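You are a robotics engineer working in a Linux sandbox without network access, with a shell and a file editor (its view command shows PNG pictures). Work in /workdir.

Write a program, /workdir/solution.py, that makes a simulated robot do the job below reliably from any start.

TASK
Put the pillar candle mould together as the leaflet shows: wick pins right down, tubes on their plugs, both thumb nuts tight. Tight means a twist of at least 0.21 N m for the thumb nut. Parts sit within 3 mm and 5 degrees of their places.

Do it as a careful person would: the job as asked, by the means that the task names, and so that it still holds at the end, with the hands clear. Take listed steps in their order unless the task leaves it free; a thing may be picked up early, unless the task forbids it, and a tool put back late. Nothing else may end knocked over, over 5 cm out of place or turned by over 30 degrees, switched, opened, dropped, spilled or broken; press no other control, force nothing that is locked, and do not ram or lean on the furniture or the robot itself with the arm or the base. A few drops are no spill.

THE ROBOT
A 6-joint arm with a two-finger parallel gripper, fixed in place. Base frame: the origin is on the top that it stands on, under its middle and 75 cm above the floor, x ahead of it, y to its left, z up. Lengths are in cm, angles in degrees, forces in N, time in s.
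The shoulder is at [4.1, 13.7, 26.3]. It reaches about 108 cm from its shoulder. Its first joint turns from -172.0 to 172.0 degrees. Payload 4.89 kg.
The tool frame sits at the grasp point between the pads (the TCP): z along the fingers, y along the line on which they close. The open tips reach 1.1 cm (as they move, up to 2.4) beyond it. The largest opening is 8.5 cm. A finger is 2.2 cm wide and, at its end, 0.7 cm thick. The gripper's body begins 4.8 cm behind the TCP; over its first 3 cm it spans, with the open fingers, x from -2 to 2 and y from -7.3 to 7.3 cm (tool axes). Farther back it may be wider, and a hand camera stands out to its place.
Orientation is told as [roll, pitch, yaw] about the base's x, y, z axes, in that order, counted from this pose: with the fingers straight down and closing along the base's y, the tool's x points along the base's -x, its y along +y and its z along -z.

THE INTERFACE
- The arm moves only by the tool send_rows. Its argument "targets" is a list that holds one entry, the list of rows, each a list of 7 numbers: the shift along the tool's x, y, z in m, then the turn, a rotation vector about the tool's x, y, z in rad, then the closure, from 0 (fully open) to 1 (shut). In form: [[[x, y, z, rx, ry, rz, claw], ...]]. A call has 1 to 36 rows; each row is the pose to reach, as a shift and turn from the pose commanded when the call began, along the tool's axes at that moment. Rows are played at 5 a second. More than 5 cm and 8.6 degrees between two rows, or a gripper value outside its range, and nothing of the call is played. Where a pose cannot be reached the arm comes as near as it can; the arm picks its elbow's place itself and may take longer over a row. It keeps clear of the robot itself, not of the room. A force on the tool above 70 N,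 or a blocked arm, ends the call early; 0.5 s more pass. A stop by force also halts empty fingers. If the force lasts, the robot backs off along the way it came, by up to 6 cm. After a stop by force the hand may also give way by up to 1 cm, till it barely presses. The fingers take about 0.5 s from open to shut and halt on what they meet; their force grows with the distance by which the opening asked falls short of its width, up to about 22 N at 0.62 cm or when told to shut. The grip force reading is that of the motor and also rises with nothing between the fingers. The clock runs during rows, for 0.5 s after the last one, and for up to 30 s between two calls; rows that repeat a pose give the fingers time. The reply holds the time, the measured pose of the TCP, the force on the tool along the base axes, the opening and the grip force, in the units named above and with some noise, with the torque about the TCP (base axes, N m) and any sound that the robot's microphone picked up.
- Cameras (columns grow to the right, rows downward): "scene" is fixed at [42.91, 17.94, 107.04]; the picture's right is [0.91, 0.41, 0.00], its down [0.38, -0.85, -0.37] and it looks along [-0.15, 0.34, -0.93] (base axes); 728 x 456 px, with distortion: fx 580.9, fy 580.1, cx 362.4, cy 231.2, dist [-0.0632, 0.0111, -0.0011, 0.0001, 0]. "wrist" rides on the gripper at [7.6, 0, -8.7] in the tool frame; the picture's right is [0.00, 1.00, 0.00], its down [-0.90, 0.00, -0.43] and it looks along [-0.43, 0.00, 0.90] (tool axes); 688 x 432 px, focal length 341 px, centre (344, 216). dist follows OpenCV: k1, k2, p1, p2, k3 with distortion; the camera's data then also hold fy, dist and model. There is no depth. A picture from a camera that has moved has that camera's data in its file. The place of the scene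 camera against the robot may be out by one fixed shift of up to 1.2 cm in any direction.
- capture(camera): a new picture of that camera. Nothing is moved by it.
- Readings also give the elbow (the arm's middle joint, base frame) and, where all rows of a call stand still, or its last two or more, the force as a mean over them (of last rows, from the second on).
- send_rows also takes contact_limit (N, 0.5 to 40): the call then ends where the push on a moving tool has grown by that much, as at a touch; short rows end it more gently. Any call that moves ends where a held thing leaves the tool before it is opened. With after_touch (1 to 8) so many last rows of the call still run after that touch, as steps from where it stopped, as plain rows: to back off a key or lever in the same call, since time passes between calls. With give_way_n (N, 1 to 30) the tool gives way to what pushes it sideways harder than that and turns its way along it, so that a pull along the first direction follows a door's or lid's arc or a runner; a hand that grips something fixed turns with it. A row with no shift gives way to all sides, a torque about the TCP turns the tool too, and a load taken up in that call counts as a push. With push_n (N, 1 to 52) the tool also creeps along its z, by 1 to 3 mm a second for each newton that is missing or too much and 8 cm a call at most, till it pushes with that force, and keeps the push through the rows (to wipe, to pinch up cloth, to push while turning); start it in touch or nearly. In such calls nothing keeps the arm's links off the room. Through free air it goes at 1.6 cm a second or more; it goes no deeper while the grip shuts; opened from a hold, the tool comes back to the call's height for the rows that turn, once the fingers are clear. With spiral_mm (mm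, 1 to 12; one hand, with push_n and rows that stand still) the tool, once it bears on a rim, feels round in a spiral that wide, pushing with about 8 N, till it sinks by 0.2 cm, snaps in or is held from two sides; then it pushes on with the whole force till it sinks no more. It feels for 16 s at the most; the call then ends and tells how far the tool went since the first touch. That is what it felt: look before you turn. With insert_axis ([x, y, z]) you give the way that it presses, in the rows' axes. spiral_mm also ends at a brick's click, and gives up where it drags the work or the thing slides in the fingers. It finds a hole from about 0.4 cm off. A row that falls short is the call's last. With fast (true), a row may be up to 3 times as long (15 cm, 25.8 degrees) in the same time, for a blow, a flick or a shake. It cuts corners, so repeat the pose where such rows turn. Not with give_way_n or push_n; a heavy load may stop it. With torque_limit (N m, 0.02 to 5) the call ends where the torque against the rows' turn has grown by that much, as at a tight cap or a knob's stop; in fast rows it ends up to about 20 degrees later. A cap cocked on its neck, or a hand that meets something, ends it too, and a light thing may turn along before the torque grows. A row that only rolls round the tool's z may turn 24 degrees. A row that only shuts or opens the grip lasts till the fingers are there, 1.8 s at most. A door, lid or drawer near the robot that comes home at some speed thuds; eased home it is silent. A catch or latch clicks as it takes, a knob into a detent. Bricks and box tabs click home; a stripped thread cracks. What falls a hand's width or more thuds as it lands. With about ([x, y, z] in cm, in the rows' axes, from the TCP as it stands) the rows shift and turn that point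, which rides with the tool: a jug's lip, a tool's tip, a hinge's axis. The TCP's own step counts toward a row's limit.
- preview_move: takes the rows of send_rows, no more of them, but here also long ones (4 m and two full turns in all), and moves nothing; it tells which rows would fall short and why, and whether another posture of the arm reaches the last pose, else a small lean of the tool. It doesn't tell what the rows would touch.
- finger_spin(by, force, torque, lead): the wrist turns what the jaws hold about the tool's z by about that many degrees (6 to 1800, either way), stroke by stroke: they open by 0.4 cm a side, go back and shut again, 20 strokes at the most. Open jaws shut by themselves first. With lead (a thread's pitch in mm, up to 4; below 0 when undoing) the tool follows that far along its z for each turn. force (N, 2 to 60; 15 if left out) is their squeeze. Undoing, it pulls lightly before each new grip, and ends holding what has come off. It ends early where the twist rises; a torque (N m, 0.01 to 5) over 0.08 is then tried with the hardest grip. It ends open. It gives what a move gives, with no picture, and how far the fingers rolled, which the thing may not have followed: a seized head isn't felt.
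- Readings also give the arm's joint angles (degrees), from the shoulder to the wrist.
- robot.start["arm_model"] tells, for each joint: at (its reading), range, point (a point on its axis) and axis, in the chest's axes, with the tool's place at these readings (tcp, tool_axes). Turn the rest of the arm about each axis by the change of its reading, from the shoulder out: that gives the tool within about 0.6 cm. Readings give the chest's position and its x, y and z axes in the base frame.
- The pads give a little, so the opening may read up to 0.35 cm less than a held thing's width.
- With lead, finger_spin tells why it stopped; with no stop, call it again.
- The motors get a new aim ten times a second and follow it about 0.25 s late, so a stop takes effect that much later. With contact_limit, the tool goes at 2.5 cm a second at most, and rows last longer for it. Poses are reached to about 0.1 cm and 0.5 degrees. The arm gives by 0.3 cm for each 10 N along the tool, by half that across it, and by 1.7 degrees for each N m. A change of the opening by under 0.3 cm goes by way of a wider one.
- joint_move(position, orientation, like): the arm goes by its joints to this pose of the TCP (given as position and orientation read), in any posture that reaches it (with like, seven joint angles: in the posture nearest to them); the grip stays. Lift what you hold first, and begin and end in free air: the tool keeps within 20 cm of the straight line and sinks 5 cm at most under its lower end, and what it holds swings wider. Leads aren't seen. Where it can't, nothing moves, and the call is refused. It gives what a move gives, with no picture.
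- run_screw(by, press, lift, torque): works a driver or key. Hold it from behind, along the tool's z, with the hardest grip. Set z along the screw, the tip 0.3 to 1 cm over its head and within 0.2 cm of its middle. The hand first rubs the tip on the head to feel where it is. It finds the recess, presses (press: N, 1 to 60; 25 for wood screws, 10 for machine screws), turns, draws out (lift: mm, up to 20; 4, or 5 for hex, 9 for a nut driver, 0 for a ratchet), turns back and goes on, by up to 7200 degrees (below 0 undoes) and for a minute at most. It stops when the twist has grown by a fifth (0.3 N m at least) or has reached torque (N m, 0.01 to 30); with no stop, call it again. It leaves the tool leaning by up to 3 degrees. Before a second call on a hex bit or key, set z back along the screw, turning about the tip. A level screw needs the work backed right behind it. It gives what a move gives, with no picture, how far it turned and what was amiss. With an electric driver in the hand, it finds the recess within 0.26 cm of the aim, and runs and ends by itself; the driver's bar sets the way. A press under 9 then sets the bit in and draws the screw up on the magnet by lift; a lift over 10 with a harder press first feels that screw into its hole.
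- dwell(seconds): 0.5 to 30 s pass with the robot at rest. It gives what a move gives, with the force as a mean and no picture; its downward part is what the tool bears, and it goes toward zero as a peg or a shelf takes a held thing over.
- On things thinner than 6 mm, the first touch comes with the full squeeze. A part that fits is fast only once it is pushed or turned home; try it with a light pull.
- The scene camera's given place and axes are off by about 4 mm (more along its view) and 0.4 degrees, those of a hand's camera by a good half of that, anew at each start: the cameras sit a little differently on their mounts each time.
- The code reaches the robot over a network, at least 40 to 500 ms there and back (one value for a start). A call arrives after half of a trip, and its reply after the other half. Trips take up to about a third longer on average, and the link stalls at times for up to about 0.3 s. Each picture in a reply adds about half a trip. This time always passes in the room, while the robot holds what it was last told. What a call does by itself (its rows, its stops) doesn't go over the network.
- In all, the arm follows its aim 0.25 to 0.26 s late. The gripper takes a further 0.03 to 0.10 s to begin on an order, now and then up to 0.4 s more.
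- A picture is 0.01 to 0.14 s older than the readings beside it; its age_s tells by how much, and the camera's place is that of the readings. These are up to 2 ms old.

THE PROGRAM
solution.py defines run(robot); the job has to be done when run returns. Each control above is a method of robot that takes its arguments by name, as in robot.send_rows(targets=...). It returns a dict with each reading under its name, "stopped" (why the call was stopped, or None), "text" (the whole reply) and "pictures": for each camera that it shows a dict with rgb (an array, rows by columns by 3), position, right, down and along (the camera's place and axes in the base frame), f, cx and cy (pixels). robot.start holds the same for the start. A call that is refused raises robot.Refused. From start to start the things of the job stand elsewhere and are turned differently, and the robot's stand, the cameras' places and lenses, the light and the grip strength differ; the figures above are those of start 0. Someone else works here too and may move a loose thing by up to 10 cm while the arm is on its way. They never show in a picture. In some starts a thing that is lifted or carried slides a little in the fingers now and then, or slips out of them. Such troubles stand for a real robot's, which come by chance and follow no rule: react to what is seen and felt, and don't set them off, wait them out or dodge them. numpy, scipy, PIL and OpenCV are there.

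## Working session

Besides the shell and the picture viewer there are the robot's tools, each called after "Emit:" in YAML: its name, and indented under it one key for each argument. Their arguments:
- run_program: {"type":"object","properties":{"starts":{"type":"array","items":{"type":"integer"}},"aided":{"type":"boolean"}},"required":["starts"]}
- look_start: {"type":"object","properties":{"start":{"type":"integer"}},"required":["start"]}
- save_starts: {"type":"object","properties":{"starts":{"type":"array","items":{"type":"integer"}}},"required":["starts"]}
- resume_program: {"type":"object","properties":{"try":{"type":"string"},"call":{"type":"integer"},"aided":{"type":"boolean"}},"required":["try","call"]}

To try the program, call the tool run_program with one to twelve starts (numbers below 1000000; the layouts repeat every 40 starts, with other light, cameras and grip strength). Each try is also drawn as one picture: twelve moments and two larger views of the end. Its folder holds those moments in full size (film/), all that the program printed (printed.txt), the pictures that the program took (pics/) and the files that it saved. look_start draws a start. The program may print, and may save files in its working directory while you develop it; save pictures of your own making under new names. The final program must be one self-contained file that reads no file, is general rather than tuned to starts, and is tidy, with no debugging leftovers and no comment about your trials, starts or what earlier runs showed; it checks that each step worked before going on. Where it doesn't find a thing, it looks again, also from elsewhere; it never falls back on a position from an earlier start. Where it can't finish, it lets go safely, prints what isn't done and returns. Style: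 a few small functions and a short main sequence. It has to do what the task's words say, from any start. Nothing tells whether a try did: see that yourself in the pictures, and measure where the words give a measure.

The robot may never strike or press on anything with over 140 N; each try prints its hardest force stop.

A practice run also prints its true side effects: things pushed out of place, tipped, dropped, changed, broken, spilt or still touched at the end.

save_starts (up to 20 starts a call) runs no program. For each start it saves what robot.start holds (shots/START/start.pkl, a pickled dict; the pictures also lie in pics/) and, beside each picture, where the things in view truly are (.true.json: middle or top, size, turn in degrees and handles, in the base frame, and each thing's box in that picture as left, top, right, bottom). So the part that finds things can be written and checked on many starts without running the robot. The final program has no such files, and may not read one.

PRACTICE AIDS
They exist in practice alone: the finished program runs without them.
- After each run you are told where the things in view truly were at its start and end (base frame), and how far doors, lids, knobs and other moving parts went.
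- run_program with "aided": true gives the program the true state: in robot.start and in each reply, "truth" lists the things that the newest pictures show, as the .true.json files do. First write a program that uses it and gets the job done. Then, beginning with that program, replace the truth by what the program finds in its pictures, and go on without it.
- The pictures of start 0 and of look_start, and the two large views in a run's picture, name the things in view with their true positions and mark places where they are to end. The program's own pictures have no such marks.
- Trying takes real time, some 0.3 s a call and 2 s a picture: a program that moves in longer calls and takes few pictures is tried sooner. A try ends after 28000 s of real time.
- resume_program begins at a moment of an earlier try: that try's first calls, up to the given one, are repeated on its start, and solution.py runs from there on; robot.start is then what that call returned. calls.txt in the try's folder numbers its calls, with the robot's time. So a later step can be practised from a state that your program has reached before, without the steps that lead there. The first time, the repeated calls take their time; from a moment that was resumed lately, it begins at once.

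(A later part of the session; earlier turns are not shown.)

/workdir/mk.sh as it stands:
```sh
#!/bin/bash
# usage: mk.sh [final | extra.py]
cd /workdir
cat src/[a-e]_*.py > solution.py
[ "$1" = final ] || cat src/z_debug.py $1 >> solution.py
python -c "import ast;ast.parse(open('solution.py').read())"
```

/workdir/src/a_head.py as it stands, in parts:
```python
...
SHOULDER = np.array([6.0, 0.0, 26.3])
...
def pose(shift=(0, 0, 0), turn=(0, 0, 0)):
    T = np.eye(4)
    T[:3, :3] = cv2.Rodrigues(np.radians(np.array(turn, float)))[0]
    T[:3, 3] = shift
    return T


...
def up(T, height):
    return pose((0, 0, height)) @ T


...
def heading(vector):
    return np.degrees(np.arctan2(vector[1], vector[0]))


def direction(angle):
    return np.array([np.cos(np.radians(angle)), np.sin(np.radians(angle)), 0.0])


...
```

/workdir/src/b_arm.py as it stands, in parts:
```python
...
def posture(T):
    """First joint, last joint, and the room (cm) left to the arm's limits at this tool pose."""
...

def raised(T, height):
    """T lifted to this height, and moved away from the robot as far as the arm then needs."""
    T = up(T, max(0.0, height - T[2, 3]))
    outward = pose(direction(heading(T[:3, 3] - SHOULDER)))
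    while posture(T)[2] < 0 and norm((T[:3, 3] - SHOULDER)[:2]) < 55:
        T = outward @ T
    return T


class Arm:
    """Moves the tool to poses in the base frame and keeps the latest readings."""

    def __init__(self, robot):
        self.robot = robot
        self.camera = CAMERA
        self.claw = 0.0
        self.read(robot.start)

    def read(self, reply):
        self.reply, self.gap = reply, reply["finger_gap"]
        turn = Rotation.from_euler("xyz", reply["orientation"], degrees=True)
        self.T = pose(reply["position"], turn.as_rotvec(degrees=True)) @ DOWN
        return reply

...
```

```bash
cd /workdir && cat src/c_vision.py
```

```text
# ---------------------------------------------------------------- pictures

def tip_reach(gap):
    """How far the fingertips reach beyond the TCP at this opening."""
    return np.interp(gap, (0, 3.0, 4.1, 5.4, 6.5, 8.5), (2.41, 2.39, 2.24, 2.03, 1.76, 1.08))


def box_corners(xs, ys, zs):
    return np.array(list(product(xs, ys, zs)), float)


def greenish(rgb):
    red, green, blue = np.moveaxis(np.asarray(rgb, float), -1, 0)
    return (green > red + 3) & (green > 60) & (1.88 * green > red + blue) & (blue > 0.75 * green) \
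        & (blue < 1.1 * green)


class View:
    """A picture of the hand camera, balanced so that the bench top always has one colour."""

    BENCH = np.float32([115, 145, 138])

    def __init__(self, picture, tool, gap, camera, balance=None):
        rgb = np.asarray(picture["rgb"], np.float32)
        bench = rgb[::4, ::4][greenish(rgb[::4, ::4])]
        if len(bench) > 500:
            balance = self.BENCH / np.median(bench, axis=0)
        self.balance = balance
        self.rgb = rgb if balance is None else rgb * balance
        self.tool, self.camera = tool, camera
        self.focal, self.centre = picture["f"], np.array([picture["cx"], picture["cy"]]) - 0.5
        self.clear = self.beside_fingers(gap)

    def beside_fingers(self, gap):
        mask = np.zeros(self.rgb.shape[:2], np.uint8)
        mask[2:-2, 2:-2] = 1
        half, tip = gap / 2, tip_reach(gap)
        for side in (-1, 1):
            end = box_corners((-1.2, 1.25), (half - 0.08, half + 0.85), (tip + 0.1,))
            root = box_corners((-1.2, 1.4), (half - 0.08, half + 1.7), (tip - 3.8,))
            links = box_corners((-1.0, 1.9), (half + 0.1, half + 5.0), (tip - 4.2, tip - 6.5))
            for corners in (np.vstack([end, root]), links):
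                outline = self.pixels(carry_points(inv(self.camera), corners * (1, side, 1)))
                cv2.fillConvexPoly(mask, cv2.convexHull(outline.astype(np.int32)), 0)
        return mask

    def pixels(self, seen):
        return seen[..., :2] / np.maximum(seen[..., 2:], 0.1) * self.focal + self.centre

    def from_base(self):
        return inv(self.tool @ self.camera)

    def shows(self, pixels):
        limit = np.array(self.clear.shape[::-1]) - 1
        index = np.clip(np.round(pixels), 0, limit).astype(int)
        return self.clear[index[..., 1], index[..., 0]] > 0

    def sample(self, points):
        """Colours at a grid of base-frame points, and which of them are in sight."""
        pixels = self.pixels(carry_points(self.from_base(), points)).astype(np.float32)
        return cv2.remap(self.rgb, pixels, None, cv2.INTER_LINEAR), self.shows(pixels)

    def plan(self, height, cell):
        """The picture redrawn from above on a level plane: points, colours, in sight."""
        eye = self.tool @ self.camera
        reach = min(1.25 * (eye[2, 3] - height), 50.0)
        middle = eye[:3, 3] + eye[:3, 2] * (eye[2, 3] - height)
        points = level_grid(middle, reach, cell, height)
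        return (points, *self.sample(points))


def level_grid(middle, reach, cell, height):
    x, y = np.meshgrid(*(m + np.arange(-reach, reach, cell) for m in middle[:2]))
    return np.stack([x, y, np.full_like(x, height)], axis=-1)


def coloured(rgb, kind):
    """Where a balanced picture has the colour of this kind of thing."""
    level = np.log((rgb + 4) / (View.BENCH + 4))
    light = level[..., 1]
    red, blue = level[..., 0] - light, level[..., 2] - light
    if kind == "bench":
        return (abs(red) < 0.09) & (abs(blue) < 0.09) & (light > -0.8)
    if kind == "base":
        return (red > 0.13) & (red < 0.42) & (abs(blue) < 0.14) & (light > -0.5)
    if kind == "pad":
        return (red > 0.72) & (blue < 0.1)
    if kind == "plate":
        return (blue > 0.2) & (red < 0.05)
    if kind == "block":
        return (red > 0.3) & (red < 0.72) & (blue < -0.2)
    return (light < -0.65) & (red > 0.08) & (red < 0.45) & (abs(blue) < 0.22)


# ---------------------------------------------------------------- outlines and their fit

def edge(start, end, weights):
    """Samples of a straight edge: point, tangent, and the colour mix that is higher on its left."""
    start, run = np.array(start, float), np.subtract(end, start)
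    count = int(2.5 * norm(run)) + 1
    shares = (np.arange(count)[:, None] + 0.5) / count
    return np.c_[start + shares * run, np.tile([*run / norm(run), *weights], (count, 1))]


def ring(x, radius, z, weights, count=24):
    """Samples of a circle; the colour mix is higher inside it."""
    angle = np.arange(count) * 2 * np.pi / count
    cos, sin, zero = np.cos(angle), np.sin(angle), np.zeros(count)
    return np.c_[x + radius * cos, radius * sin, zero + z, -sin, cos, zero,
                 np.tile(weights, (count, 1))]


def slab(kind, eye, weights, near, far):
    """A block's outline, at one height on the sides that face the eye and another elsewhere."""
    corners = np.array([(-1, -1), (1, -1), (1, 1), (-1, 1), (-1, -1)]) * SIZE[kind][:2] / 2
    sides = []
    for start, end in zip(corners, corners[1:]):
        z = near if (eye[:2] - start) @ (start + end) > 0 else far
        sides.append(edge((*start, z), (*end, z), weights))
    return np.vstack(sides)


def outline(kind, eye):
    """The edges that a thing shows to an eye at this place in its own frame."""
    if kind == "base":
        return slab(kind, eye, (1.5, -0.75, 0), 2.16, 2.16)
    if kind == "block":
        return slab(kind, eye, (1, 0, -1), 0.0, 2.6)
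    if kind == "pad":
        return np.vstack([slab(kind, eye, (0.7, -1, 0), 0.0, 0.6)]
                         + [ring(x, 0.48, 0.6, (-1, 0.5, 0)) for x in STUDS]
                         + [ring(x, 0.5, 1.3, (-1.5, 0, 0), 12) for x in PLUGS])
    if kind == "plate":
        border = slab(kind, eye, (0, -1, 0.8), 0.0, 0.4)
        border[(abs(border[:, 0]) < 8.55) & (border[:, 2] > 0), 2] = 1.3
        return np.vstack([border] + [ring(x, 0.48, 0.4, (0.5, 0, -1)) for x in STUDS]
                         + [ring(x, 1.34, 0.4, (0.3, 0.4, -1)) for x in PLUGS])
    if kind == "tube":
        return np.vstack([ring(0, 2.05, 7.5, (1.6, -0.8, 0), 36), ring(0, 1.8, 7.5, (-1.4, 0.4, 0))])
    border = ring(0, 1.46, 1.7, (0, -0.5, 0), 36)
    border[border[:, :2] @ eye[:2] > 1.46 ** 2, 2] = 0.55
    return np.vstack([border, ring(0, 0.43, 1.7, (-0.5, -0.5, -0.5))])


def find_edges(view, to_camera, samples, reach):
    """For each sample its pixel, its normal, the offset of the edge along that, and if found."""
    pixels = view.pixels(carry_points(to_camera, samples[:, :3]))
    along = view.pixels(carry_points(to_camera, samples[:, :3] + 0.01 * samples[:, 3:6])) - pixels
    along /= norm(along, axis=1, keepdims=True) + 1e-9
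    normal = along[:, ::-1] * (-1, 1)
    steps = np.arange(-reach - 1, reach + 1.01, 0.25)
    lines = pixels[:, None] + normal[:, None] * steps[:, None]
    colours = sum(cv2.remap(view.rgb, (lines + k * along[:, None]).astype(np.float32), None,
                            cv2.INTER_CUBIC, borderMode=cv2.BORDER_REPLICATE) for k in (-1, 0, 1))
    level = np.einsum("nsc,nc->ns", colours / 3, samples[:, 6:])
    fall = (level[:, :-6] - level[:, 6:]) * view.shows(lines[:, 3:-3])
    best, row = np.argmax(fall[:, 1:-1], axis=1) + 1, np.arange(len(fall))
    before, peak, after = fall[row, best - 1], fall[row, best], fall[row, best + 1]
    found = (peak >= np.maximum(before, after)) & (peak > 7) & view.shows(pixels)
    nudge = 0.125 * (before - after) / np.minimum(before - 2 * peak + after, -1e-6)
    return pixels, normal, steps[best + 3] + nudge * found, found


def fit_edges(kind, views, to_camera, spread, reaches):
    """Unknowns, of about this spread, that lay the outline on the pictures; and how well (0..1)."""
    spread = np.array(spread, float)
    values, nudges = np.zeros(len(spread)), np.eye(len(spread)) * 1e-3
    for reach in reaches:
        slopes, offsets, in_sight, total = [], [], 0, 0
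        for view in views:
            M = to_camera(values, view)
            samples = outline(kind, inv(M)[:3, 3])
            pixels, normal, offset, found = find_edges(view, M, samples, reach)
            moved = [view.pixels(carry_points(to_camera(values + n, view), samples[:, :3]))
                     for n in nudges]
            slopes.append((((moved - pixels) * normal).sum(2).T * 1e3)[found])
            offsets.append(offset[found])
            in_sight, total = in_sight + view.shows(pixels).sum(), total + len(pixels)
        slopes, offsets, change = np.vstack(slopes), np.concatenate(offsets), 0 * values
        for scale in np.geomspace(1.5 * reach, max(0.6, reach / 3), 5):
            weighted = slopes.T * 4 / (1 + ((offsets - slopes @ change) / scale) ** 2) ** 2
            change = np.linalg.solve(weighted @ slopes + np.diag(spread ** -2),
                                     weighted @ offsets - values / spread ** 2)
        values = values + change
    return values, (abs(offsets - slopes @ change) < 1).sum() / max(in_sight, 0.4 * total)


def fit_pose(kind, views, guess, spread, reaches=(7, 4, 2.5, 2)):
    """The pose near the guess that suits the pictures best, and how well (0..1)."""
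    def placed(values):
        return guess @ pose(values[:3], values[3:])
    values, match = fit_edges(kind, views, lambda v, view: view.from_base() @ placed(v),
                              np.maximum(spread, 1e-4), reaches)
    return placed(values), match


def calibrate(views, base):
    """The camera's true place on the hand and the base's pose, from several views of the base."""
    def unpack(values):
        return CAMERA @ pose(values[:3], values[3:6]), base @ flat(*values[6:])

    def to_camera(values, view):
        camera, placed = unpack(values)
        return inv(view.tool @ camera) @ placed
    spread = (0.3, 0.3, 0.3, 0.4, 0.4, 0.2, 1, 1, 0.005, 2)
    values, match = fit_edges("base", views, to_camera, spread, (10, 6, 3, 2, 1.5))
    return (*unpack(values), match)


# ---------------------------------------------------------------- finding things

def oblong_guesses(view, kind):
    length, width, height = SIZE[kind]
    points, rgb, in_sight = view.plan(max(height, 1.4), 0.25)
    mask = ndimage.binary_closing(coloured(rgb, kind) & in_sight, iterations=2)
    labels, _ = ndimage.label(ndimage.binary_opening(ndimage.binary_fill_holes(mask), iterations=5))
    for label in np.flatnonzero(np.bincount(labels.ravel())[1:] / 16 > 0.5 * length * width) + 1:
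        middle, sides, yaw = cv2.minAreaRect(points[labels == label][:, :2].astype(np.float32))
        if abs(max(sides) - length) < 3.5 and -1.8 < min(sides) - width < 3.0:
            yaw += 90 * (sides[1] > sides[0])
            yield flat(*middle, 0.0, yaw)


def round_guesses(view, kind):
    cell = 0.15
    points, rgb, in_sight = view.plan(SIZE[kind][2], cell)
    radius = cell * np.hypot(*np.mgrid[-20:21, -20:21])
    if kind == "tube":
        level = np.clip((2 * rgb[..., 0] - rgb[..., 1] - 85) / 50, 0, 1)
        inside, around = abs(radius - 1.92) < 0.13, abs(abs(radius - 1.92) - 0.4) < 0.12
    else:
        level = coloured(rgb, kind)
        inside, around = radius < 1.4, abs(radius - 2.5) < 0.4
    score = cv2.filter2D((level * in_sight).astype(np.float32), -1,
                         inside / inside.sum() - around / around.sum())
    peaks = (score == ndimage.maximum_filter(score, 19)) & (score > (0.25 if kind == "tube" else 0.5))
    for x, y, _ in points[peaks][np.argsort(-score[peaks])][:8]:
        yield flat(x, y)


def on_bench(view, kind, T):
    """Whether bare bench shows round the thing, as it does not round a drawing of it."""
    around = ring(0, 1.0, 0.0, (0, 0, 0), 36)[None, :, :3] * (np.array(SIZE[kind]) / 2 + 2.5)
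    rgb, in_sight = view.sample(carry_points(T, around))
    return (coloured(rgb, "bench") & in_sight).sum() > 0.3 * max(in_sight.sum(), 12)


def detect(view, kind):
    """Poses of the things of this kind that rest on the bench in this view, best first."""
    found = []
    for guess in (round_guesses if kind in ("tube", "nut") else oblong_guesses)(view, kind):
        if kind in ("pad", "plate"):
            fits = [fit_pose(kind, [view], guess @ pose((0, 0, 0.8), (roll, 0, 0)),
                             (1, 1, 1, 10, 4, 4), (14, 9, 6, 4, 2.5, 2)) for roll in (0, -15, 15)]
            T, match = max(fits, key=lambda fit: fit[1])
        else:
            yaw_spread = 0 if kind in ("tube", "nut") else 4
            T, match = fit_pose(kind, [view], guess, (1, 1, 0, 0, 0, yaw_spread),
                                (3, 2, 2) if kind == "tube" else (12, 7, 4, 2.5, 2))
        if match > 0.55 and -1 < T[2, 3] < 3 and on_bench(view, kind, T):
            found.append((match, T))
    return [T for _, T in sorted(found, key=lambda item: -item[0])]


def bench_bearing(picture):
    """The direction from the robot in which the fixed camera sees the green bench top."""
    points = level_grid(SHOULDER, 90, 2.0, 0.0).reshape(-1, 3)
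    seen = (points - picture["position"]) @ np.c_[picture["right"], picture["down"], picture["along"]]
    pixels = seen[:, :2] / np.maximum(seen[:, 2:], 1) * picture["f"] + (picture["cx"], picture["cy"])
    rgb = cv2.blur(np.asarray(picture["rgb"]), (5, 5))
    inside = ((pixels >= 0) & (pixels < rgb.shape[1::-1])).all(1) & (seen[:, 2] > 1)
    inside &= norm((points - SHOULDER)[:, :2], axis=1) < 90
    columns, rows = pixels[inside].astype(int).T
    green = points[inside][greenish(rgb[rows, columns])]
    return heading(green.mean(0) - SHOULDER) if len(green) > 20 else None
```

```bash
cd /workdir && cat src/d_bench.py src/e_job.py
```

```text
# ---------------------------------------------------------------- what is where

def hand_spheres(gap):
    """The hand as spheres (x, y, z, radius) in the tool frame."""
    half, tip = gap / 2, tip_reach(gap)
    finger = np.array([(x, half + 0.35, tip - 0.4, 0.42) for x in (-0.7, 0, 0.7)]
                      + [(0, half + 0.5, tip - 2, 1.1), (0, half + 1.2, tip - 4.5, 1.8),
                         (0, 4.3 + gap / 10, -6.5, 2.1)])
    body = [(0, 0, -9, 4.2), (0, 0, -14, 4.2), (0, 0, -24, 6.5), (8.2, 0, -10, 2.4), (-4.5, 0, -12, 2.2)]
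    return np.vstack([finger, finger * (1, -1, 1, 1), body])


def columns_of(kind, T):
    """A thing as upright columns (x, y, top, radius)."""
    length, width, height = SIZE[kind]
    half = (length - width) / 2 + (length > width) * 0.15 * width
    parts = [(x, 0, max(height, 1.3), width / 2) for x in np.linspace(-half, half, int(half) + 1)]
    if kind == "base":
        parts += [(x, 0, STUD_TOP, 0.4) for x in STUDS]
    parts = np.array(parts)
    return np.c_[carry_points(T, parts[:, :3]), parts[:, 3]]


class Bench:
    """The places of the mould, of the loose parts and of whatever else stands about."""

    SEARCH_SPOTS = ((-34, 5), (32, 0), (0, 5), (22, -20), (25, 20), (-10, -16), (-25, 16), (0, 0))

    def __init__(self, arm):
        self.arm, self.view, self.base = arm, None, None
        self.loose = {kind: [] for kind in ("pad", "plate", "block", "tube", "nut")}
        self.slots, self.fitted = list(SLOTS), []
        self.cells = level_grid(SHOULDER, 120, 1.0, 0.0)
        self.bare = norm((self.cells - SHOULDER)[..., :2], axis=-1) < 30

    def look(self):
        arm = self.arm
        picture = arm.robot.capture(camera="wrist")["pictures"]["wrist"]
        self.view = View(picture, arm.T, arm.gap, arm.camera, self.view and self.view.balance)
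        return self.view

    def note(self, view):
        """Take in what a view shows; returns the loose things found in it."""
        rgb, in_sight = view.sample(self.cells)
        self.bare |= in_sight & np.any([coloured(rgb, k) for k in ("bench", "block")], axis=0)
        found = {kind: [T for T in detect(view, kind) if not self.on_mould(T)] for kind in self.loose}
        for before in self.loose["block"]:
            found["block"] = [facing(T, before[:3, 0]) for T in found["block"]]
        for kind, poses in found.items():
            older = [T for T in self.loose[kind] if all(apart(T, new) > 3 for new in poses)]
            self.loose[kind] = poses + older if kind in ("tube", "nut") else (poses + older)[:1]
        return found

    def on_mould(self, T):
        return (abs(inv(self.base) @ T)[:2, 3] < np.array(SIZE["base"][:2]) / 2).all()

    def seat(self, kind, x):
        return self.base @ flat(x, 0, SEAT[kind])

    def things(self):
        things = [(kind, T) for kind, poses in self.loose.items() for T in poses]
        things += [("pin", T @ flat(x, 0, SLOT_FLOOR)) for T in self.loose["block"] for x in self.slots]
        return things + [("base", self.base)] + [(k, self.seat(k, x)) for k, x in self.fitted]

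    def clearance(self, skip=None, slope=0.5):
        """A function of tool pose and spheres: their distance from everything but one part.

        Large unknown things are taken to lean back by this slope, as the leaflet does."""
        columns = np.vstack([columns_of(*thing) for thing in self.things()])
        known = np.any([norm(self.cells[..., :2] - c[:2], axis=-1) < c[3] + 2.5 for c in columns], 0)
        labels, _ = ndimage.label(ndimage.binary_opening(~(self.bare | known), np.ones((3, 3))))
        large = (labels > 0) & (np.bincount(labels.ravel())[labels] > 150)
        large = ndimage.binary_closing(large, iterations=2)
        room = ndimage.distance_transform_edt(~large) - ndimage.distance_transform_edt(large)
        points, rgb, in_sight = self.view.plan(1.2, 0.4)
        slats = points[coloured(rgb, "block") & in_sight & ndimage.binary_opening(coloured(rgb, "block"))]
        others = [columns_of(k, T) for k, T in self.things() if skip is None or apart(T, skip) > 0.5]
        others += [np.insert(slats, 3, 0.2, axis=1),
                   np.insert(self.cells[(labels > 0) & ~large] + (0, 0, 8), 3, 0.5, axis=1)]
        columns = np.vstack(others)

        def distance(T, spheres):
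            centres = carry_points(T, spheres[:, :3])
            beside = norm(centres[:, None, :2] - columns[:, :2], axis=2) - columns[:, 3]
            above = centres[:, None, 2] - columns[:, 2]
            to_columns = np.where((beside > 0) & (above > 0), np.hypot(beside, above),
                                  np.maximum(beside, above)).min(1)
            index = (centres[:, :2] - self.cells[0, 0, :2]).T[::-1]
            to_large = ndimage.map_coordinates(room, index, order=1) + slope * centres[:, 2]
            return np.minimum(to_columns, to_large / np.hypot(1, slope)) - spheres[:, 3]
        return distance

    def look_at(self, target, distance, yaws=range(0, 360, 20), pitches=(15, 0, -15)):
        """Take a picture of a point from a place that is clear and in easy reach."""
        clearance, spheres = self.clearance(slope=0.1), hand_spheres(self.arm.gap)
        here, options = split_yaw(self.arm.T)[0], []
        for yaw, pitch, roll in product(yaws, pitches, (0, -15, 15)):
            T = flat(*target, yaw) @ pose(turn=(roll, pitch, 0)) @ DOWN
            T = T @ pose(-carry_points(CAMERA, (0, 0, distance)))
            cost = abs(split_yaw(T)[0] - here) / 90 + (abs(roll) + abs(pitch - 10)) / 15
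            cost += 2 * max(0, 2 - clearance(T, spheres).min()) + 20 * max(0, 0.5 - posture(T)[2])
            options.append((cost, T))
        self.arm.travel(min(options, key=lambda option: option[0])[1], CRUISE)
        return self.look()

    def find_base(self):
        arm = self.arm
        bearing = bench_bearing(arm.robot.start["pictures"]["scene"])
        bearing = heading(arm.T[:3, 3] - SHOULDER) if bearing is None else bearing
        for shift, twist in ((0, 0), (0, 70), (18, -40), (-18, 40), (0, -90), (36, 0), (-30, 0)):
            spot = SHOULDER + 46 * direction(bearing + shift)
            arm.travel(raised(flat(*spot[:2], 0, bearing + twist) @ pose(turn=(0, 8, 0)) @ DOWN, 33), 33)
            for base in detect(self.look(), "base"):
                return facing(base, base[:3, 3] - SHOULDER)
        raise Trouble("the mould base was not found")

    def survey(self):
        """Find the base, calibrate the hand camera on it, and see what stands on either side."""
        self.base = self.find_base()
        views, middle = [self.view], self.seat("pad", 0)[:3, 3]
        self.note(self.view)
        for yaw, distance, pitch in ((-72, 36, 22), (-108, 23, 3), (72, 23, 3), (108, 36, 22)):
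            views.append(self.look_at(middle, distance, [heading(self.base[:, 0]) + yaw], [pitch]))
        self.arm.camera, self.base, match = calibrate(views, self.base)
        if match < 0.6:
            raise Trouble("the pictures of the mould base do not agree")
        for view in views:
            view.camera = self.arm.camera
            self.note(view)
        for spot in self.SEARCH_SPOTS[1::-1]:
            self.note(self.look_at((self.base @ flat(*spot))[:3, 3], 40))

    def find(self, kind):
        """The last known pose of such a thing; if there is none, look round the bench for one."""
        for spot in self.SEARCH_SPOTS:
            if not self.loose[kind]:
                self.note(self.look_at((self.base @ flat(*spot))[:3, 3], 34))
        if not self.loose[kind]:
            raise Trouble(f"no {kind} was found")
        return min(self.loose[kind], key=lambda T: apart(T, self.base))

    def find_again(self, kind, guess):
        """The thing's pose from a new picture, or None if it is no longer there."""
        for T in self.note(self.look())[kind]:
            if apart(T, guess) < 2:
                return T
        self.loose[kind] = [T for T in self.loose[kind] if T is not guess]
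        return None

    def check_base(self, view):
        """Follow the base if it has been shifted."""
        base, match = fit_pose("base", [view], self.base, (0.5, 0.5, 0, 0, 0, 2))
        return base, match


# ---------------------------------------------------------------- picking up

def grips(kind):
    """Ways to hold a part, each with its drawback: the tool's pose in the part's frame."""
    back = pose((0, 0, -tip_reach(SIZE[kind][1])))
    if kind in ("pad", "plate"):
        for yaw, shift, lean in product((0, 180), (0, -2, 2, -3.5, 3.5, -5, 5), range(-35, 36, 7)):
            low = 1.1 * abs(np.sin(np.radians(lean))) + 0.1
            yield ((shift / 3) ** 2 + abs(lean) / 7,
                   flat(shift, 0, low, yaw) @ pose(turn=(0, lean, 0)) @ DOWN @ back)
    else:
        for yaw in range(0, 360, 15):
            yield 0.0, flat(0, 0, SIZE[kind][2] - BITE[kind], yaw) @ DOWN @ back


def off_the_bench(grasp, width):
    """The grasp drawn back till the fingertips miss the bench, both open and shut."""
    tips = [box_corners((-1.1, 1.1), (-gap / 2 - 0.7, gap / 2 + 0.7), (tip_reach(gap),))
            for gap in (width, width + JAW_PLAY)]
    return grasp @ pose((0, 0, min(0, carry_points(grasp, np.vstack(tips))[:, 2].min() - 0.12)))


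def way_out(kind, part, grasp):
    """Stations that lift a part, first drawing it from under the robot's mounting plate."""
    columns, shift = columns_of(kind, part), np.zeros(3)
    outward = direction(heading(part[:3, 3] - SHOULDER))
    while ((abs(columns[:, :2] + shift[:2] - MOUNT_MIDDLE) - MOUNT_HALF).max(1) < columns[:, 3] + 2).any():
        shift += outward
    return [up(grasp, 2.5), pose(shift) @ up(grasp, 3)]


def choose_grasp(bench, kind, part):
    arm, width = bench.arm, SIZE[kind][1]
    clearance, spheres = bench.clearance(skip=part), hand_spheres(width + JAW_PLAY)
    wanted = np.clip(spheres[:, 3] * 1.3, 0.5, 3.0)
    here, there, options = split_yaw(arm.T)[0], split_yaw(up(bench.base @ DOWN, 15))[0], []
    for cost, grip in grips(kind):
        grasp = off_the_bench(part @ grip, width)
        yaw, room = split_yaw(grasp)[0], min(posture(grasp)[2], posture(up(grasp, 3))[2])
        if room > -2:
            cost += (abs(yaw - here) + abs(yaw - there)) / 180 + 4 * max(0, 0.5 - room)
            options.append((cost + 8 * max(0, 1 - (clearance(grasp, spheres) / wanted).min()) ** 2, grasp))
    for _, grasp in sorted(options, key=lambda option: option[0])[:40]:
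        if arm.can_follow([*approach(arm, grasp), up(grasp, 3), grasp, *way_out(kind, part, grasp)]):
            return grasp
    raise Trouble(f"the {kind} is out of reach")


def approach(arm, grasp):
    """Stations to the place above a grasp from which the part is looked at."""
    hover = raised(grasp, grasp[2, 3] + 7.5)
    if apart(arm.T, hover) < 3 and norm(turn_of(inv(arm.T) @ hover)) < 20:
        return [hover]
    return arm.route(hover, CRUISE)


def pick(bench, kind):
    """Take hold of a part and lift it; returns its pose in the tool frame."""
    arm, source, width = bench.arm, "block" if kind == "pin" else kind, SIZE[kind][1]
    arm.set_gap(FULL_GAP)
    for _ in range(6):
        guess = bench.find(source)
        inset = flat(bench.slots[0], 0, SLOT_FLOOR) if kind == "pin" else np.eye(4)
        arm.follow(*approach(arm, choose_grasp(bench, kind, guess @ inset)))
        seen = bench.find_again(source, guess)
        if seen is not None:
            break
    else:
        raise Trouble(f"the {kind} was never where it had been seen")
    part = seen @ inset
    grasp = choose_grasp(bench, kind, part)
    arm.claw = float(1 - (width + JAW_PLAY) / FULL_GAP)
    arm.follow(*approach(arm, grasp), up(grasp, BITE[kind] + 1))
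    if not arm.feel(up(grasp, 0.15)):
        raise Trouble(f"the fingers met something on the way to the {kind}")
    arm.settle(grasp, within=0.09)
    arm.set_gap(0)
    if kind == "pin":
        bench.slots.pop(0)
    else:
        bench.loose[kind] = [T for T in bench.loose[kind] if T is not seen]
    check_held(arm, kind)
    held = inv(arm.T) @ part
    arm.follow(*way_out(kind, part, arm.T))
    return square_in_hand(held)


def square_in_hand(held):
    """The part as the jaws centre it, its x turned to point away from the camera."""
    across = DOWN @ held
    lean = heading((across[2, 2], across[0, 2]))
    return DOWN @ pose((across[0, 3], 0, across[2, 3]), (0, lean, 0))


def check_held(arm, kind):
    if abs(arm.gap - SIZE[kind][1]) > 0.25:
        raise Trouble(f"the {kind} is not in the fingers")


# ---------------------------------------------------------------- fitting

def see_in_hand(bench, kind, held):
    view = bench.look()
    if kind == "pin":
        return held
    T, match = fit_pose(kind, [view], view.tool @ held, (0.4, 0.08, 0.4, 1, 3, 0.2), (14, 8, 4, 2.5, 2))
    return square_in_hand(inv(view.tool) @ T) if match > 0.5 else held


def lower_on(arm, kind, seat, held, depth):
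    """Creep down till the part is this near its seat or sticks; returns what is left to go."""
    while True:
        left = (arm.T @ held)[2, 3] - seat[2, 3]
        arm.creep(PUSH[kind], left - depth)
        now = (arm.T @ held)[2, 3] - seat[2, 3]
        if now < depth + 0.06 or left - now < 0.08:
            return now


def insert(bench, kind, x, held):
    arm, seat = bench.arm, bench.seat(kind, x)
    above = up(seat, STUD_TOP + 2.5 - SEAT[kind])
    arm.travel(above @ inv(held), (above @ inv(held))[2, 3] + 1)
    mouth = up(seat, (PLUG_TOP if kind in ("pin", "tube") else STUD_TOP) + 0.4 - SEAT[kind])
    guides = [(s, 0, 0) for s in (STUDS if kind in ("pad", "plate") else (0,))]
    for _ in range(4):
        check_held(arm, kind)
        held = see_in_hand(bench, kind, held)
        if arm.feel(mouth @ inv(held), 2.5):
            arm.settle(mouth @ inv(held), carry_points(held, guides))
            if lower_on(arm, kind, seat, held, 1.2 if kind == "nut" else -0.1) < (1.75 if kind == "nut" else 0.25):
                return held
        arm.feel(up(mouth, 1.5) @ inv(held), 15)
    raise Trouble(f"the {kind} does not go down")


def tighten(arm):
    for _ in range(5):
        reply = arm.read(arm.robot.finger_spin(by=1800, force=15, torque=TIGHT_NM, lead=PITCH_MM))
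        if reply["stopped"]:
            return


def release(arm, kind):
    arm.set_gap(SIZE[kind][1] + JAW_PLAY)
    arm.follow(up(arm.T, 20 - arm.T[2, 3]))


def fit_part(bench, kind, x):
    held = insert(bench, kind, x, pick(bench, kind))
    if kind == "nut":
        tighten(bench.arm)
    release(bench.arm, kind)
    bench.look()
    bench.fitted.append((kind, x))


def run(robot):
    bench = Bench(Arm(robot))
    bench.survey()
    for kind, x in STEPS:
        fit_part(bench, kind, x)
```

```bash
cd /workdir && cat src/z_debug.py; cat dev/mont.py; cat dev/t1.py; ls runs
```

```text
# ======== development logging (not part of the final program)
import pickle, sys, traceback
np.set_printoptions(precision=2, suppress=True, linewidth=200)
_run = run
_LOG = []; _VIEWS = []
def _log(*a): _LOG.append(' '.join(str(x) for x in a))
def _p(T): return f"({T[0,3]:.2f} {T[1,3]:.2f} {T[2,3]:.2f} y{heading(T[:,0]):.1f} t{tilt(T):.1f})"
def _h(H): A = DOWN @ H; return f"{A[:3,3]}{turn_of(A)}"
_NAMES = {'red sealing pad': 'pad', 'blue pouring plate': 'plate', 'wick pin': 'pin', 'mould tube': 'tube', 'thumb nut': 'nut', 'mould base': 'base', 'pin block': 'block', 'plate rest': 'rest'}
_SKIP = ('t','position','orientation','wrist_force','ft_torque','finger_gap','finger_force','joint angles','elbow','chest position','chest axes',"joints allow a turn about the tool's z of")
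class _Spy:
    def __init__(s, robot): s.r = robot; s.start = robot.start; s.Refused = robot.Refused; s.n = 0; s.seen = set()
    def __getattr__(s, name):
        def call(**kw):
            r = getattr(s.r, name)(**kw); s.n += 1
            f = sys._getframe(1); st = []
            while f and len(st) < 3:
                if f.f_code.co_name not in ('send', 'w', '<genexpr>', '<lambda>'): st.append(f.f_code.co_name)
                f = f.f_back
            ex = [l[:260] for l in r['text'].split('\n') if l.split(':')[0] not in _SKIP]
            ex = [e[:17] + ' TOUCH' if 'as much as was asked' in e else e.replace('mean force: ', 'mF') for e in ex]
            if 'position' in r:
                _log(f"  #{s.n}", '<'.join(st), r['t'], r['position'], r['orientation'], 'F', r['wrist_force'], 'Tq', r['ft_torque'], 'gap', r['finger_gap'], *ex)
            else: _log(f"  #{s.n}", '<'.join(st), *ex)
            for t in r.get('truth') or []:
                key = (t['name'], tuple(t['centre']), t['tilt'], t['yaw'])
                if key not in s.seen and t['name'] in _NAMES: s.seen.add(key); _log('    TRUE', _NAMES[t['name']], t['centre'], 'y', t['yaw'], 't', t['tilt'], t['foot_top_z'])
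            return r
        return call
def _wrap(owner, name, fmt):
    f = owner[name] if isinstance(owner, dict) else getattr(owner, name)
    def w(*a, **k):
        try: r = f(*a, **k)
        except Trouble as e:
            if not getattr(e, 'told', 0): _log('!! TROUBLE in', name, e); e.told = 1
            raise
        m = fmt(r, *a, **k)
        if m: _log(m)
        return r
    owner.__setitem__(name, w) if isinstance(owner, dict) else setattr(owner, name, w)
_G = globals()
def _look(v, b):
    _VIEWS.append(dict(n=b.arm.robot.n, tool=v.tool, gap=b.arm.gap, camera=v.camera, base=b.base, loose={k: list(x) for k, x in b.loose.items()}, slots=list(b.slots), fitted=list(b.fitted), bare=np.packbits(b.bare)))
_wrap(Bench, 'look', _look)
_wrap(Bench, 'note', lambda r, b, v: '   saw ' + ' '.join(k + _p(T) for k in r for T in r[k]))
_wrap(_G, 'calibrate', lambda r, *a: f"* calib {(inv(CAMERA)@r[0])[:3,3]}{turn_of(inv(CAMERA)@r[0])} base{_p(r[1])} m{r[2]:.2f}")
_wrap(_G, 'choose_grasp', lambda r, b, k, part: f"   grasp {k} {_p(part)} in part {_p(inv(part)@r@DOWN)} room {posture(r)[2]:.1f} clear {b.clearance(skip=part)(r,hand_spheres(SIZE[k][1]+JAW_PLAY)).min():.2f}")
_wrap(_G, 'pick', lambda r, b, k: f"* picked {k} {_h(r)} #{b.arm.robot.n}")
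_wrap(_G, 'fit_pose', lambda r, k, vs, *a, **kw: sys._getframe(2).f_code.co_name == 'see_in_hand' and f"   handfit {_h(inv(vs[0].tool)@r[0])} m{r[1]:.2f}")
_wrap(_G, 'see_in_hand', lambda r, b, k, *a: f"* inhand {k} {_h(r)} #{b.arm.robot.n}")
_wrap(_G, 'lower_on', lambda r, *a: f"* left {r:.2f}")
def run(robot):
    spy = _Spy(robot)
    try: _G.get('_dev', _run)(spy)
    except Exception: _log('!! CRASH', traceback.format_exc()[-900:])
    open('log.txt', 'w').write('\n'.join(_LOG) + '\n'); pickle.dump(_VIEWS, open('views.pkl', 'wb'))
    for l in _LOG:
        if l.startswith('!!'): print(l[-400:])
import sys, numpy as np, cv2, glob
def mont(files,out,cols=2,scale=1.0):
    ims=[]
    for f in files:
        im=cv2.imread(f) if isinstance(f,str) else f
        im=cv2.resize(im,(int(688*scale),int(432*scale)),interpolation=cv2.INTER_AREA if scale<1 else cv2.INTER_CUBIC)
        if isinstance(f,str): cv2.putText(im,f.split('/')[-1][:-4],(5,15),0,0.5,(0,0,255),1)
        ims.append(im)
    while len(ims)%cols: ims.append(ims[0]*0)
    cv2.imwrite(out,np.vstack([np.hstack(ims[i:i+cols]) for i in range(0,len(ims),cols)]))
if __name__=='__main__':
    run=glob.glob(f'/workdir/runs/{sys.argv[1]}_*')[0]
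    cols=int(sys.argv[2]); sc=float(sys.argv[3])
    fs=[glob.glob(f'{run}/pics/{int(n):03d}_*.png')[-1] for n in sys.argv[4:]] or sorted(glob.glob(run+'/pics/*.png'))
    mont(fs,'/workdir/v.png',cols,sc)
import pickle,sys,json,time
exec(''.join(open(f'/workdir/src/{f}.py').read() for f in('a_head','b_arm','c_vision')))
np.set_printoptions(precision=2,suppress=True,linewidth=170)
def tool(r): return pose(r["position"], Rotation.from_euler("xyz", r["orientation"], degrees=True).as_rotvec(degrees=True)) @ DOWN
if __name__=='__main__':
    out=[]
    for i in range(40):
        s=pickle.load(open(f'shots/{i}/start.pkl','rb')); T=json.load(open(f'shots/{i}/pics/000_scene.true.json'))['things']
        b=[t for t in T if t['name']=='mould base']
        out.append((i,round(bench_bearing(s['pictures']['scene'])),round(heading(b[0]['centre']-SHOULDER)) if b else None,round(float(posture(tool(s))[2]),1)))
    print(out)
    L=pickle.load(open('runs/005_start6/log.pkl','rb'))
    V=[View(l[1]['pictures']['wrist'],tool(l[2]),l[2]['finger_gap'],CAMERA) for l in L]
    b=detect(V[0],'base')[0]; t=time.time()
    cam,b,m=calibrate([V[i] for i in(0,1,7,10,12,6)],b); print(cam[:3,3],b[:3,3],heading(b[:,0]),m,time.time()-t)
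    for v in V: v.camera=cam
    for i in (0,1,2,7,11,14,15,18,19,21,22,24,26,27,30,34):
        t=time.time()
        print(i,*[f"{k}({T[0,3]:.2f} {T[1,3]:.2f}"+(f" {T[2,3]:.2f} y{heading(T[:,0]):.1f} t{tilt(T):.1f})" if k in('pad','plate') else ')') for k in('base','pad','plate','block','tube','nut') for T in detect(V[i],k)],round(time.time()-t,1))
    ims=[np.where(v.clear[...,None]>0,v.rgb,v.rgb+(60,0,0)).clip(0,255).astype('uint8')[216:,:,::-1] for v in (V[34],V[36],V[38],V[40])]
    cv2.imwrite('v.png',np.vstack([np.hstack(ims[:2]),np.hstack(ims[2:])]))
003_start1
004_start1
005_start6
006_start6
007_start6
008_start6
009_start6
```

```bash
cd /workdir && cut -c1-230 runs/009_start6/log.txt | tail -60; ls runs/009_start6 runs/009_start6/film
```

```text
  #27 look<see_in_hand<insert taken
   handfit [ 0.01 -0.06 -2.21][ 0.15 -0.2   0.27] m0.94
* inhand pad [ 0.01  0.   -2.21][ 0.  -0.2  0. ] #27
  #28 feel<insert<fit_part 56.6 [27.66, -49.46, 15.01] [-0.1, 0.2, -90.5] F [0.2, -0.2, -0.1] Tq [0.0, -0.01, 0.03] gap 5.4
    TRUE pad [27.6, -49.5, 13.4] y -90.0 t 0 [12.7, 14.1]
  #29 settle<insert<fit_part 57.6 [27.8, -49.65, 15.04] [-0.1, 0.3, -90.0] F [0.5, 0.5, -0.4] Tq [-0.01, 0.04, -0.01] gap 5.4
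    TRUE pad [27.8, -49.7, 13.4] y -90.0 t 0 [12.8, 14.1]
  #30 settle<insert<fit_part 58.6 [27.8, -49.65, 15.0] [-0.1, 0.3, -90.5] F [0.3, 1.1, -1.3] Tq [0.02, -0.01, -0.01] gap 5.4
  #31 settle<insert<fit_part 59.6 [27.74, -49.58, 15.02] [0.2, -0.1, -90.2] F [-0.1, -0.9, -0.5] Tq [-0.01, 0.02, 0.0] gap 5.4
    TRUE pad [27.7, -49.6, 13.4] y -90.0 t 0 [12.7, 14.1]
  #32 creep<lower_on<insert 67.4 [27.76, -49.54, 9.91] [0.2, -0.1, -90.2] F [-0.7, 1.0, -1.5] Tq [-0.01, 0.0, 0.02] gap 5.4 mF[0.0, -0.09, -1.04]
    TRUE pad [27.8, -49.6, 8.3] y -90.0 t 0 [7.6, 9.0]
  #33 creep<lower_on<insert 75.2 [27.72, -49.53, 4.87] [0.2, 0.0, -90.4] F [0.5, 0.3, -0.5] Tq [0.01, -0.07, -0.08] gap 5.4 mF[0.18, -0.1, -1.0]
    TRUE pad [27.7, -49.6, 3.3] y -90.0 t 0 [2.6, 3.9]
  #34 creep<lower_on<insert 77.0 [27.72, -49.56, 4.44] [0.0, -0.1, -90.2] F [0.3, 0.5, 1.6] Tq [-0.17, 0.07, -0.16] gap 5.4 mF[0.38, 0.39, 1.31]
    TRUE pad [27.7, -49.6, 2.9] y -90.0 t 0 [2.2, 3.5]
  #35 creep<lower_on<insert 78.2 [27.72, -49.56, 4.44] [0.0, -0.1, -90.2] F [0.7, -0.1, 2.1] Tq [-0.18, 0.03, -0.18] gap 5.4 mF[0.22, 0.48, 3.33]
* left 0.03
  #36 set_gap<release<fit_part 79.7 [27.73, -49.54, 4.37] [0.0, -0.1, -90.2] F [-0.7, 0.0, -0.1] Tq [-0.01, 0.02, 0.02] gap 6.68 mF[0.05, -0.02, 0.46]
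  #37 follow<release<fit_part 81.7 [28.0, -49.47, 19.88] [0.0, -0.1, -90.2] F [0.8, 0.5, -0.5] Tq [0.01, 0.0, -0.03] gap 6.68 mF[-0.24, 0.28, 0.2]
  #38 look<fit_part<run taken
  #39 set_gap<pick<fit_part 83.5 [28.01, -49.48, 19.87] [0.0, -0.1, -90.2] F [-0.1, -0.1, -1.2] Tq [0.0, 0.02, 0.0] gap 8.49 mF[0.02, 0.09, -0.12]
  #40 can_follow<choose_grasp<pick every row is in reach
   grasp pin (28.77 -87.42 0.60 y15.0 t0.0) in part (0.00 0.00 9.81 y-150.0 t0.0) room 0.7 clear 2.46
  #41 follow<pick<fit_part 87.5 [28.26, -87.31, 18.07] [0.3, 0.3, -135.0] F [0.5, 0.0, 0.6] Tq [0.01, -0.01, 0.0] gap 8.49 mF[-0.04, -0.08, 0.24]
  #42 look<find_again<pick taken
   saw block(33.61 -86.08 -0.00 y15.1 t0.0) tube(21.17 -71.41 -0.00 y0.0 t0.0)
  #43 can_follow<choose_grasp<pick every row is in reach
   grasp pin (28.78 -87.38 0.60 y15.1 t0.0) in part (0.00 0.00 9.81 y-150.0 t0.0) room 0.8 clear 2.46
  #44 follow<pick<fit_part 90.0 [28.94, -87.27, 15.05] [0.0, -0.3, -135.0] F [0.3, 0.0, 0.3] Tq [-0.01, -0.01, 0.0] gap 1.65 mF[-0.08, -0.21, -0.09]
  #45 feel<pick<fit_part 92.8 [28.8, -87.64, 10.45] [-0.3, 0.1, -135.0] F [-0.1, -0.2, -0.3] Tq [0.0, 0.0, 0.01] gap 1.65
  #46 settle<pick<fit_part 93.7 [28.72, -87.34, 10.4] [-0.3, 0.1, -135.0] F [0.5, 0.2, -0.2] Tq [-0.02, -0.03, 0.0] gap 1.65
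  #47 set_gap<pick<fit_part 95.7 [28.73, -87.34, 10.4] [-0.3, 0.2, -135.0] F [0.1, 0.0, 0.2] Tq [-0.04, -0.05, 0.0] gap 0.37 mF[0.47, -0.21, 0.12]
    TRUE pin [28.6, -87.4, 6.1] y -75.0 t 1 [0.6, 11.6]
    TRUE block [33.5, -86.1, 1.3] y -75.0 t 0 [0.0, 2.6]
  #48 follow<pick<fit_part 97.1 [28.88, -87.38, 13.42] [-0.3, 0.1, -135.0] F [0.1, 0.0, -0.4] Tq [0.0, 0.01, -0.04] gap 0.37 mF[-0.28, 0.37, 0.08]
    TRUE pin [28.8, -87.5, 9.1] y -75.0 t 1 [3.6, 14.6]
    TRUE pin [38.3, -84.9, 6.1] y -75.0 t 2 [0.6, 11.6]
* picked pin [ 0.03  0.   -9.8 ][ 0.  -0.2  0. ] #48
  #49 follow<travel<insert 98.5 [28.67, -87.35, 22.1] [0.0, -0.2, -135.0] F [-0.8, 0.4, -0.9] Tq [0.03, 0.01, -0.03] gap 0.37 out of reach, approached as far as the arm can: row 4 (row 4: joint 3 at its end (1 is at the shoulder);
    TRUE pin [28.6, -87.5, 17.8] y -75.0 t 1 [12.3, 23.3]
!! CRASH Traceback (most recent call last):
  File "solution.py", line 873, in run
    try: _G.get('_dev', _run)(spy)
         ~~~~~~~~~~~~~~~~~~~~^^^^^
  File "solution.py", line 817, in run
    fit_part(bench, kind, x)
    ~~~~~~~~^^^^^^^^^^^^^^^^
  File "solution.py", line 805, in fit_part
    held = insert(bench, kind, x, pick(bench, kind))
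  File "solution.py", line 778, in insert
    arm.travel(above @ inv(held), (above @ inv(held))[2, 3] + 1)
    ~~~~~~~~~~^^^^^^^^^^^^^^^^^^^^^^^^^^^^^^^^^^^^^^^^^^^^^^^^^^
  File "solution.py", line 193, in travel
    self.follow(*self.route(goal, height))
    ~~~~~~~~~~~^^^^^^^^^^^^^^^^^^^^^^^^^^^
  File "solution.py", line 182, in follow
    raise Trouble(f"the arm did not get there ({reply['stopped'] or 'out of reach'})")
<run_path>.Trouble: the arm did not get there (out of reach)

runs/009_start6:
calls.txt
film
film.png
log.txt
pics
printed.txt
solution.py
views.pkl

runs/009_start6/film:
00_0s.png
01_10s.png
02_29s.png
03_35s.png
04_40s.png
05_54s.png
06_60s.png
07_75s.png
08_82s.png
09_88s.png
10_99s.png
11_99s.png
```

View /workdir/start0/pics/000_scene.png

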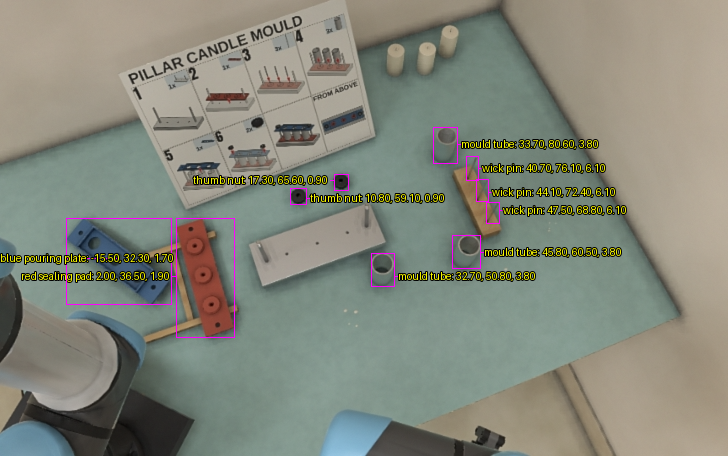

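```bash
cd /workdir && python - <<'E'
import re
p='src/b_arm.py'; s=open(p).read()
old=s[s.index('def raised'):s.index('class Arm')]
new='''def raised(T, height):
    """T lifted to this height, and moved towards the middle of the arm's reach if need be."""
    T = up(T, max(0.0, height - T[2, 3]))
    outward, to_go = direction(heading(T[:3, 3] - SHOULDER)), 60 - norm((T[:3, 3] - SHOULDER)[:2])
    options = [pose(outward * shift) @ T for shift in np.linspace(0, to_go, int(abs(to_go)) + 1)]
    return next((option for option in options if posture(option)[2] >= 0), T)


'''
open(p,'w').write(s.replace(old,new))
E
./mk.sh
```

```text
(no output)
```

Emit:
run_program:
  starts: [6]
  aided: true

```text
start 6: the program ran to its end; ended at 52 s after 25 calls; force stops 0; side effects: none; picture: runs/010_start6/film.png
truly, at the start (base frame, cm): red sealing pad middle [28.1, -28.8, 1.9], turned 1.0 degrees; blue pouring plate middle [39.7, -13.7, 1.5], turned 177.0 degrees; wick pin middle [28.6, -87.5, 6.1], turned -75.0 degrees; mould tube middle [21.1, -71.5, 3.8], turned -124.0 degrees; wick pin middle [33.5, -86.2, 6.1], turned -75.0 degrees; mould tube middle [29.5, -68.5, 3.8], turned 36.0 degrees; wick pin middle [38.3, -84.8, 6.1], turned -75.0 degrees; mould tube middle [36.3, -76.9, 3.8], turned 10.0 degrees; thumb nut middle [41.2, -40.5, 0.9], turned -21.0 degrees; thumb nut middle [40.1, -62.7, 0.9], turned -7.0 degrees; mould base middle [27.8, -49.6, 6.2], turned -90.0 degrees
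truly, at the end (base frame, cm): red sealing pad middle [22.8, -43.6, 2.7], turned -52.0 degrees; blue pouring plate middle [39.7, -13.7, 1.5], turned 176.0 degrees; wick pin middle [28.6, -87.5, 6.1], turned -75.0 degrees; mould tube middle [21.1, -71.5, 3.8], turned -124.0 degrees; wick pin middle [33.5, -86.2, 6.1], turned -75.0 degrees; mould tube middle [29.5, -68.5, 3.8], turned 36.0 degrees; wick pin middle [38.3, -84.8, 6.1], turned -75.0 degrees; mould tube middle [36.3, -76.9, 3.8], turned 10.0 degrees; thumb nut middle [41.2, -40.5, 0.9], turned -21.0 degrees; thumb nut middle [40.1, -62.7, 0.9], turned -7.0 degrees; mould base middle [27.8, -49.6, 6.2], turned -90.0 degrees; plate rest middle [28.0, -24.0, 0.6], turned -89.0 degrees; leaflet middle [56.2, -49.8, 13.3], turned -91.0 degrees
^^
  File "solution.py", line 192, in travel
    self.follow(*self.route(goal, height))
    ~~~~~~~~~~~^^^^^^^^^^^^^^^^^^^^^^^^^^^
  File "solution.py", line 181, in follow
    raise Trouble(f"the arm did not get there ({reply['stopped'] or 'out of reach'})")
<run_path>.Trouble: the arm did not get there (stopped in row 14: the held thing left the tool; the commanded pose is now the measured one)
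```

```bash
cd /workdir && cut -c1-260 runs/010_start6/log.txt | sed -n '/#16 /,$p' | head -40; cut -c1-260 runs/009_start6/log.txt | sed -n '/#20 /,/#27/p'; tail -8 runs/010_start6/calls.txt | cut -c1-300
```

```text
  #16 can_follow<choose_grasp<pick every row is in reach
   grasp pad (28.11 -28.73 1.21 y1.3 t0.3) in part (-0.00 0.00 2.13 y-0.0 t0.0) room 7.7 clear 0.56
  #17 follow<pick<fit_part 40.2 [28.1, -28.53, 10.7] [0.4, 0.3, 1.3] F [0.3, 0.6, 0.8] Tq [0.01, -0.01, 0.02] gap 8.53 mF[0.05, -0.36, -0.25]
  #18 look<find_again<pick taken
   saw pad(28.08 -28.78 1.29 y1.3 t0.4)
  #19 can_follow<choose_grasp<pick every row is in reach
   grasp pad (28.08 -28.78 1.29 y1.3 t0.4) in part (0.00 0.00 2.13 y-0.0 t0.0) room 7.6 clear 0.62
  #20 follow<pick<fit_part 42.4 [28.31, -28.84, 5.9] [0.3, -0.2, 1.3] F [0.1, -1.1, -0.2] Tq [-0.01, 0.0, 0.0] gap 6.61 mF[0.74, -0.12, 0.07]
  #21 feel<pick<fit_part 44.4 [27.89, -28.84, 3.42] [0.4, 0.3, 1.3] F [-0.1, -0.7, 0.7] Tq [-0.02, 0.02, 0.04] gap 6.61
  #22 settle<pick<fit_part 45.4 [28.11, -28.75, 3.5] [0.4, 0.3, 1.3] F [0.2, -1.2, 0.8] Tq [0.05, 0.01, 0.02] gap 6.61
  #23 set_gap<pick<fit_part 47.0 [28.11, -28.75, 3.5] [0.4, 0.3, 1.3] F [0.8, -1.1, 1.6] Tq [-0.03, -0.06, -0.06] gap 5.39 mF[0.28, -0.11, 1.39]
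    TRUE pad [28.1, -28.7, 1.9] y 1.0 t 0 [1.2, 2.5]
    TRUE plate [39.7, -13.7, 1.5] y 176.0 t 18 [0.0, 2.9]
  #24 follow<pick<fit_part 48.4 [28.09, -28.79, 6.48] [0.4, 0.3, 1.3] F [-0.2, -0.9, -1.6] Tq [0.03, -0.02, -0.02] gap 5.39 mF[0.05, -0.01, -0.91]
    TRUE pad [28.1, -28.8, 4.9] y 1.0 t 0 [4.2, 5.5]
* picked pad [-0.02  0.   -2.21][ 0.   -0.17  0.  ] #24
  #25 follow<travel<insert 51.8 [27.97, -39.73, 17.99] [0.2, 0.2, -46.0] F [0.1, -0.4, -0.2] Tq [0.01, -0.01, 0.0] gap 0.0 stopped in row 14: the held thing left the tool; the commanded pose is now the measured one
    TRUE pad [22.8, -43.6, 2.7] y -52.0 t 163 [-0.7, 6.1]
!! CRASH ck (most recent call last):
  File "solution.py", line 872, in run
    try: _G.get('_dev', _run)(spy)
         ~~~~~~~~~~~~~~~~~~~~^^^^^
  File "solution.py", line 816, in run
    fit_part(bench, kind, x)
    ~~~~~~~~^^^^^^^^^^^^^^^^
  File "solution.py", line 804, in fit_part
    held = insert(bench, kind, x, pick(bench, kind))
  File "solution.py", line 777, in insert
    arm.travel(above @ inv(held), (above @ inv(held))[2, 3] + 1)
    ~~~~~~~~~~^^^^^^^^^^^^^^^^^^^^^^^^^^^^^^^^^^^^^^^^^^^^^^^^^^
  File "solution.py", line 192, in travel
    self.follow(*self.route(goal, height))
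    ~~~~~~~~~~~^^^^^^^^^^^^^^^^^^^^^^^^^^^
  File "solution.py", line 181, in follow
    raise Trouble(f"the arm did not get there ({reply['stopped'] or 'out of reach'})")
<run_path>.Trouble: the arm did not get there (stopped in row 14: the held thing left the tool; the commanded pose is now the measured one)

  #20 follow<pick<fit_part 42.3 [28.34, -28.92, 5.89] [-0.1, 0.1, 1.5] F [0.1, -1.0, -0.2] Tq [-0.01, 0.0, 0.0] gap 6.61 mF[0.74, -0.14, 0.09]
  #21 feel<pick<fit_part 44.3 [27.82, -28.81, 3.45] [0.0, 0.1, 1.0] F [-0.1, -0.7, 0.7] Tq [-0.02, 0.02, 0.04] gap 6.61
  #22 settle<pick<fit_part 45.3 [28.19, -28.74, 3.45] [0.0, 0.1, 1.0] F [0.2, -1.1, 0.8] Tq [0.04, 0.01, 0.02] gap 6.61
  #23 settle<pick<fit_part 46.3 [28.09, -28.83, 3.47] [0.0, 0.1, 1.0] F [0.7, -0.8, 0.6] Tq [-0.02, 0.02, -0.03] gap 6.61
  #24 set_gap<pick<fit_part 47.9 [28.1, -28.83, 3.49] [0.0, 0.1, 1.0] F [0.8, 1.1, 2.5] Tq [0.01, 0.23, -0.03] gap 5.4 mF[-0.12, 0.12, 0.84]
    TRUE rest [28.0, -24.1, 0.6] y -89.0 t 0 [0.0, 1.2]
  #25 follow<pick<fit_part 49.3 [28.01, -29.04, 6.25] [0.0, 0.1, 1.0] F [0.0, -0.7, -2.0] Tq [0.01, -0.02, -0.01] gap 5.4 mF[0.02, 0.0, -1.21]
    TRUE pad [28.0, -29.0, 4.6] y 1.0 t 0 [4.0, 5.3]
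* picked pad [ 0.    0.   -2.19][ 0. -0.  0.] #25
  #26 follow<travel<insert 54.5 [28.11, -49.5, 17.16] [-0.1, 0.2, -90.0] F [-0.5, 0.2, -1.2] Tq [0.01, -0.01, 0.01] gap 5.4 mF[-0.14, -0.24, -1.29]
    TRUE pad [28.1, -49.5, 15.6] y -90.0 t 0 [14.9, 16.2]
  #27 look<see_in_hand<insert taken
18 40.3 s capture
19 40.8 s preview_move
20 42.4 s send_rows
21 44.4 s send_rows
22 45.4 s send_rows
23 47.0 s send_rows
24 48.4 s send_rows
25 51.8 s send_rows
```

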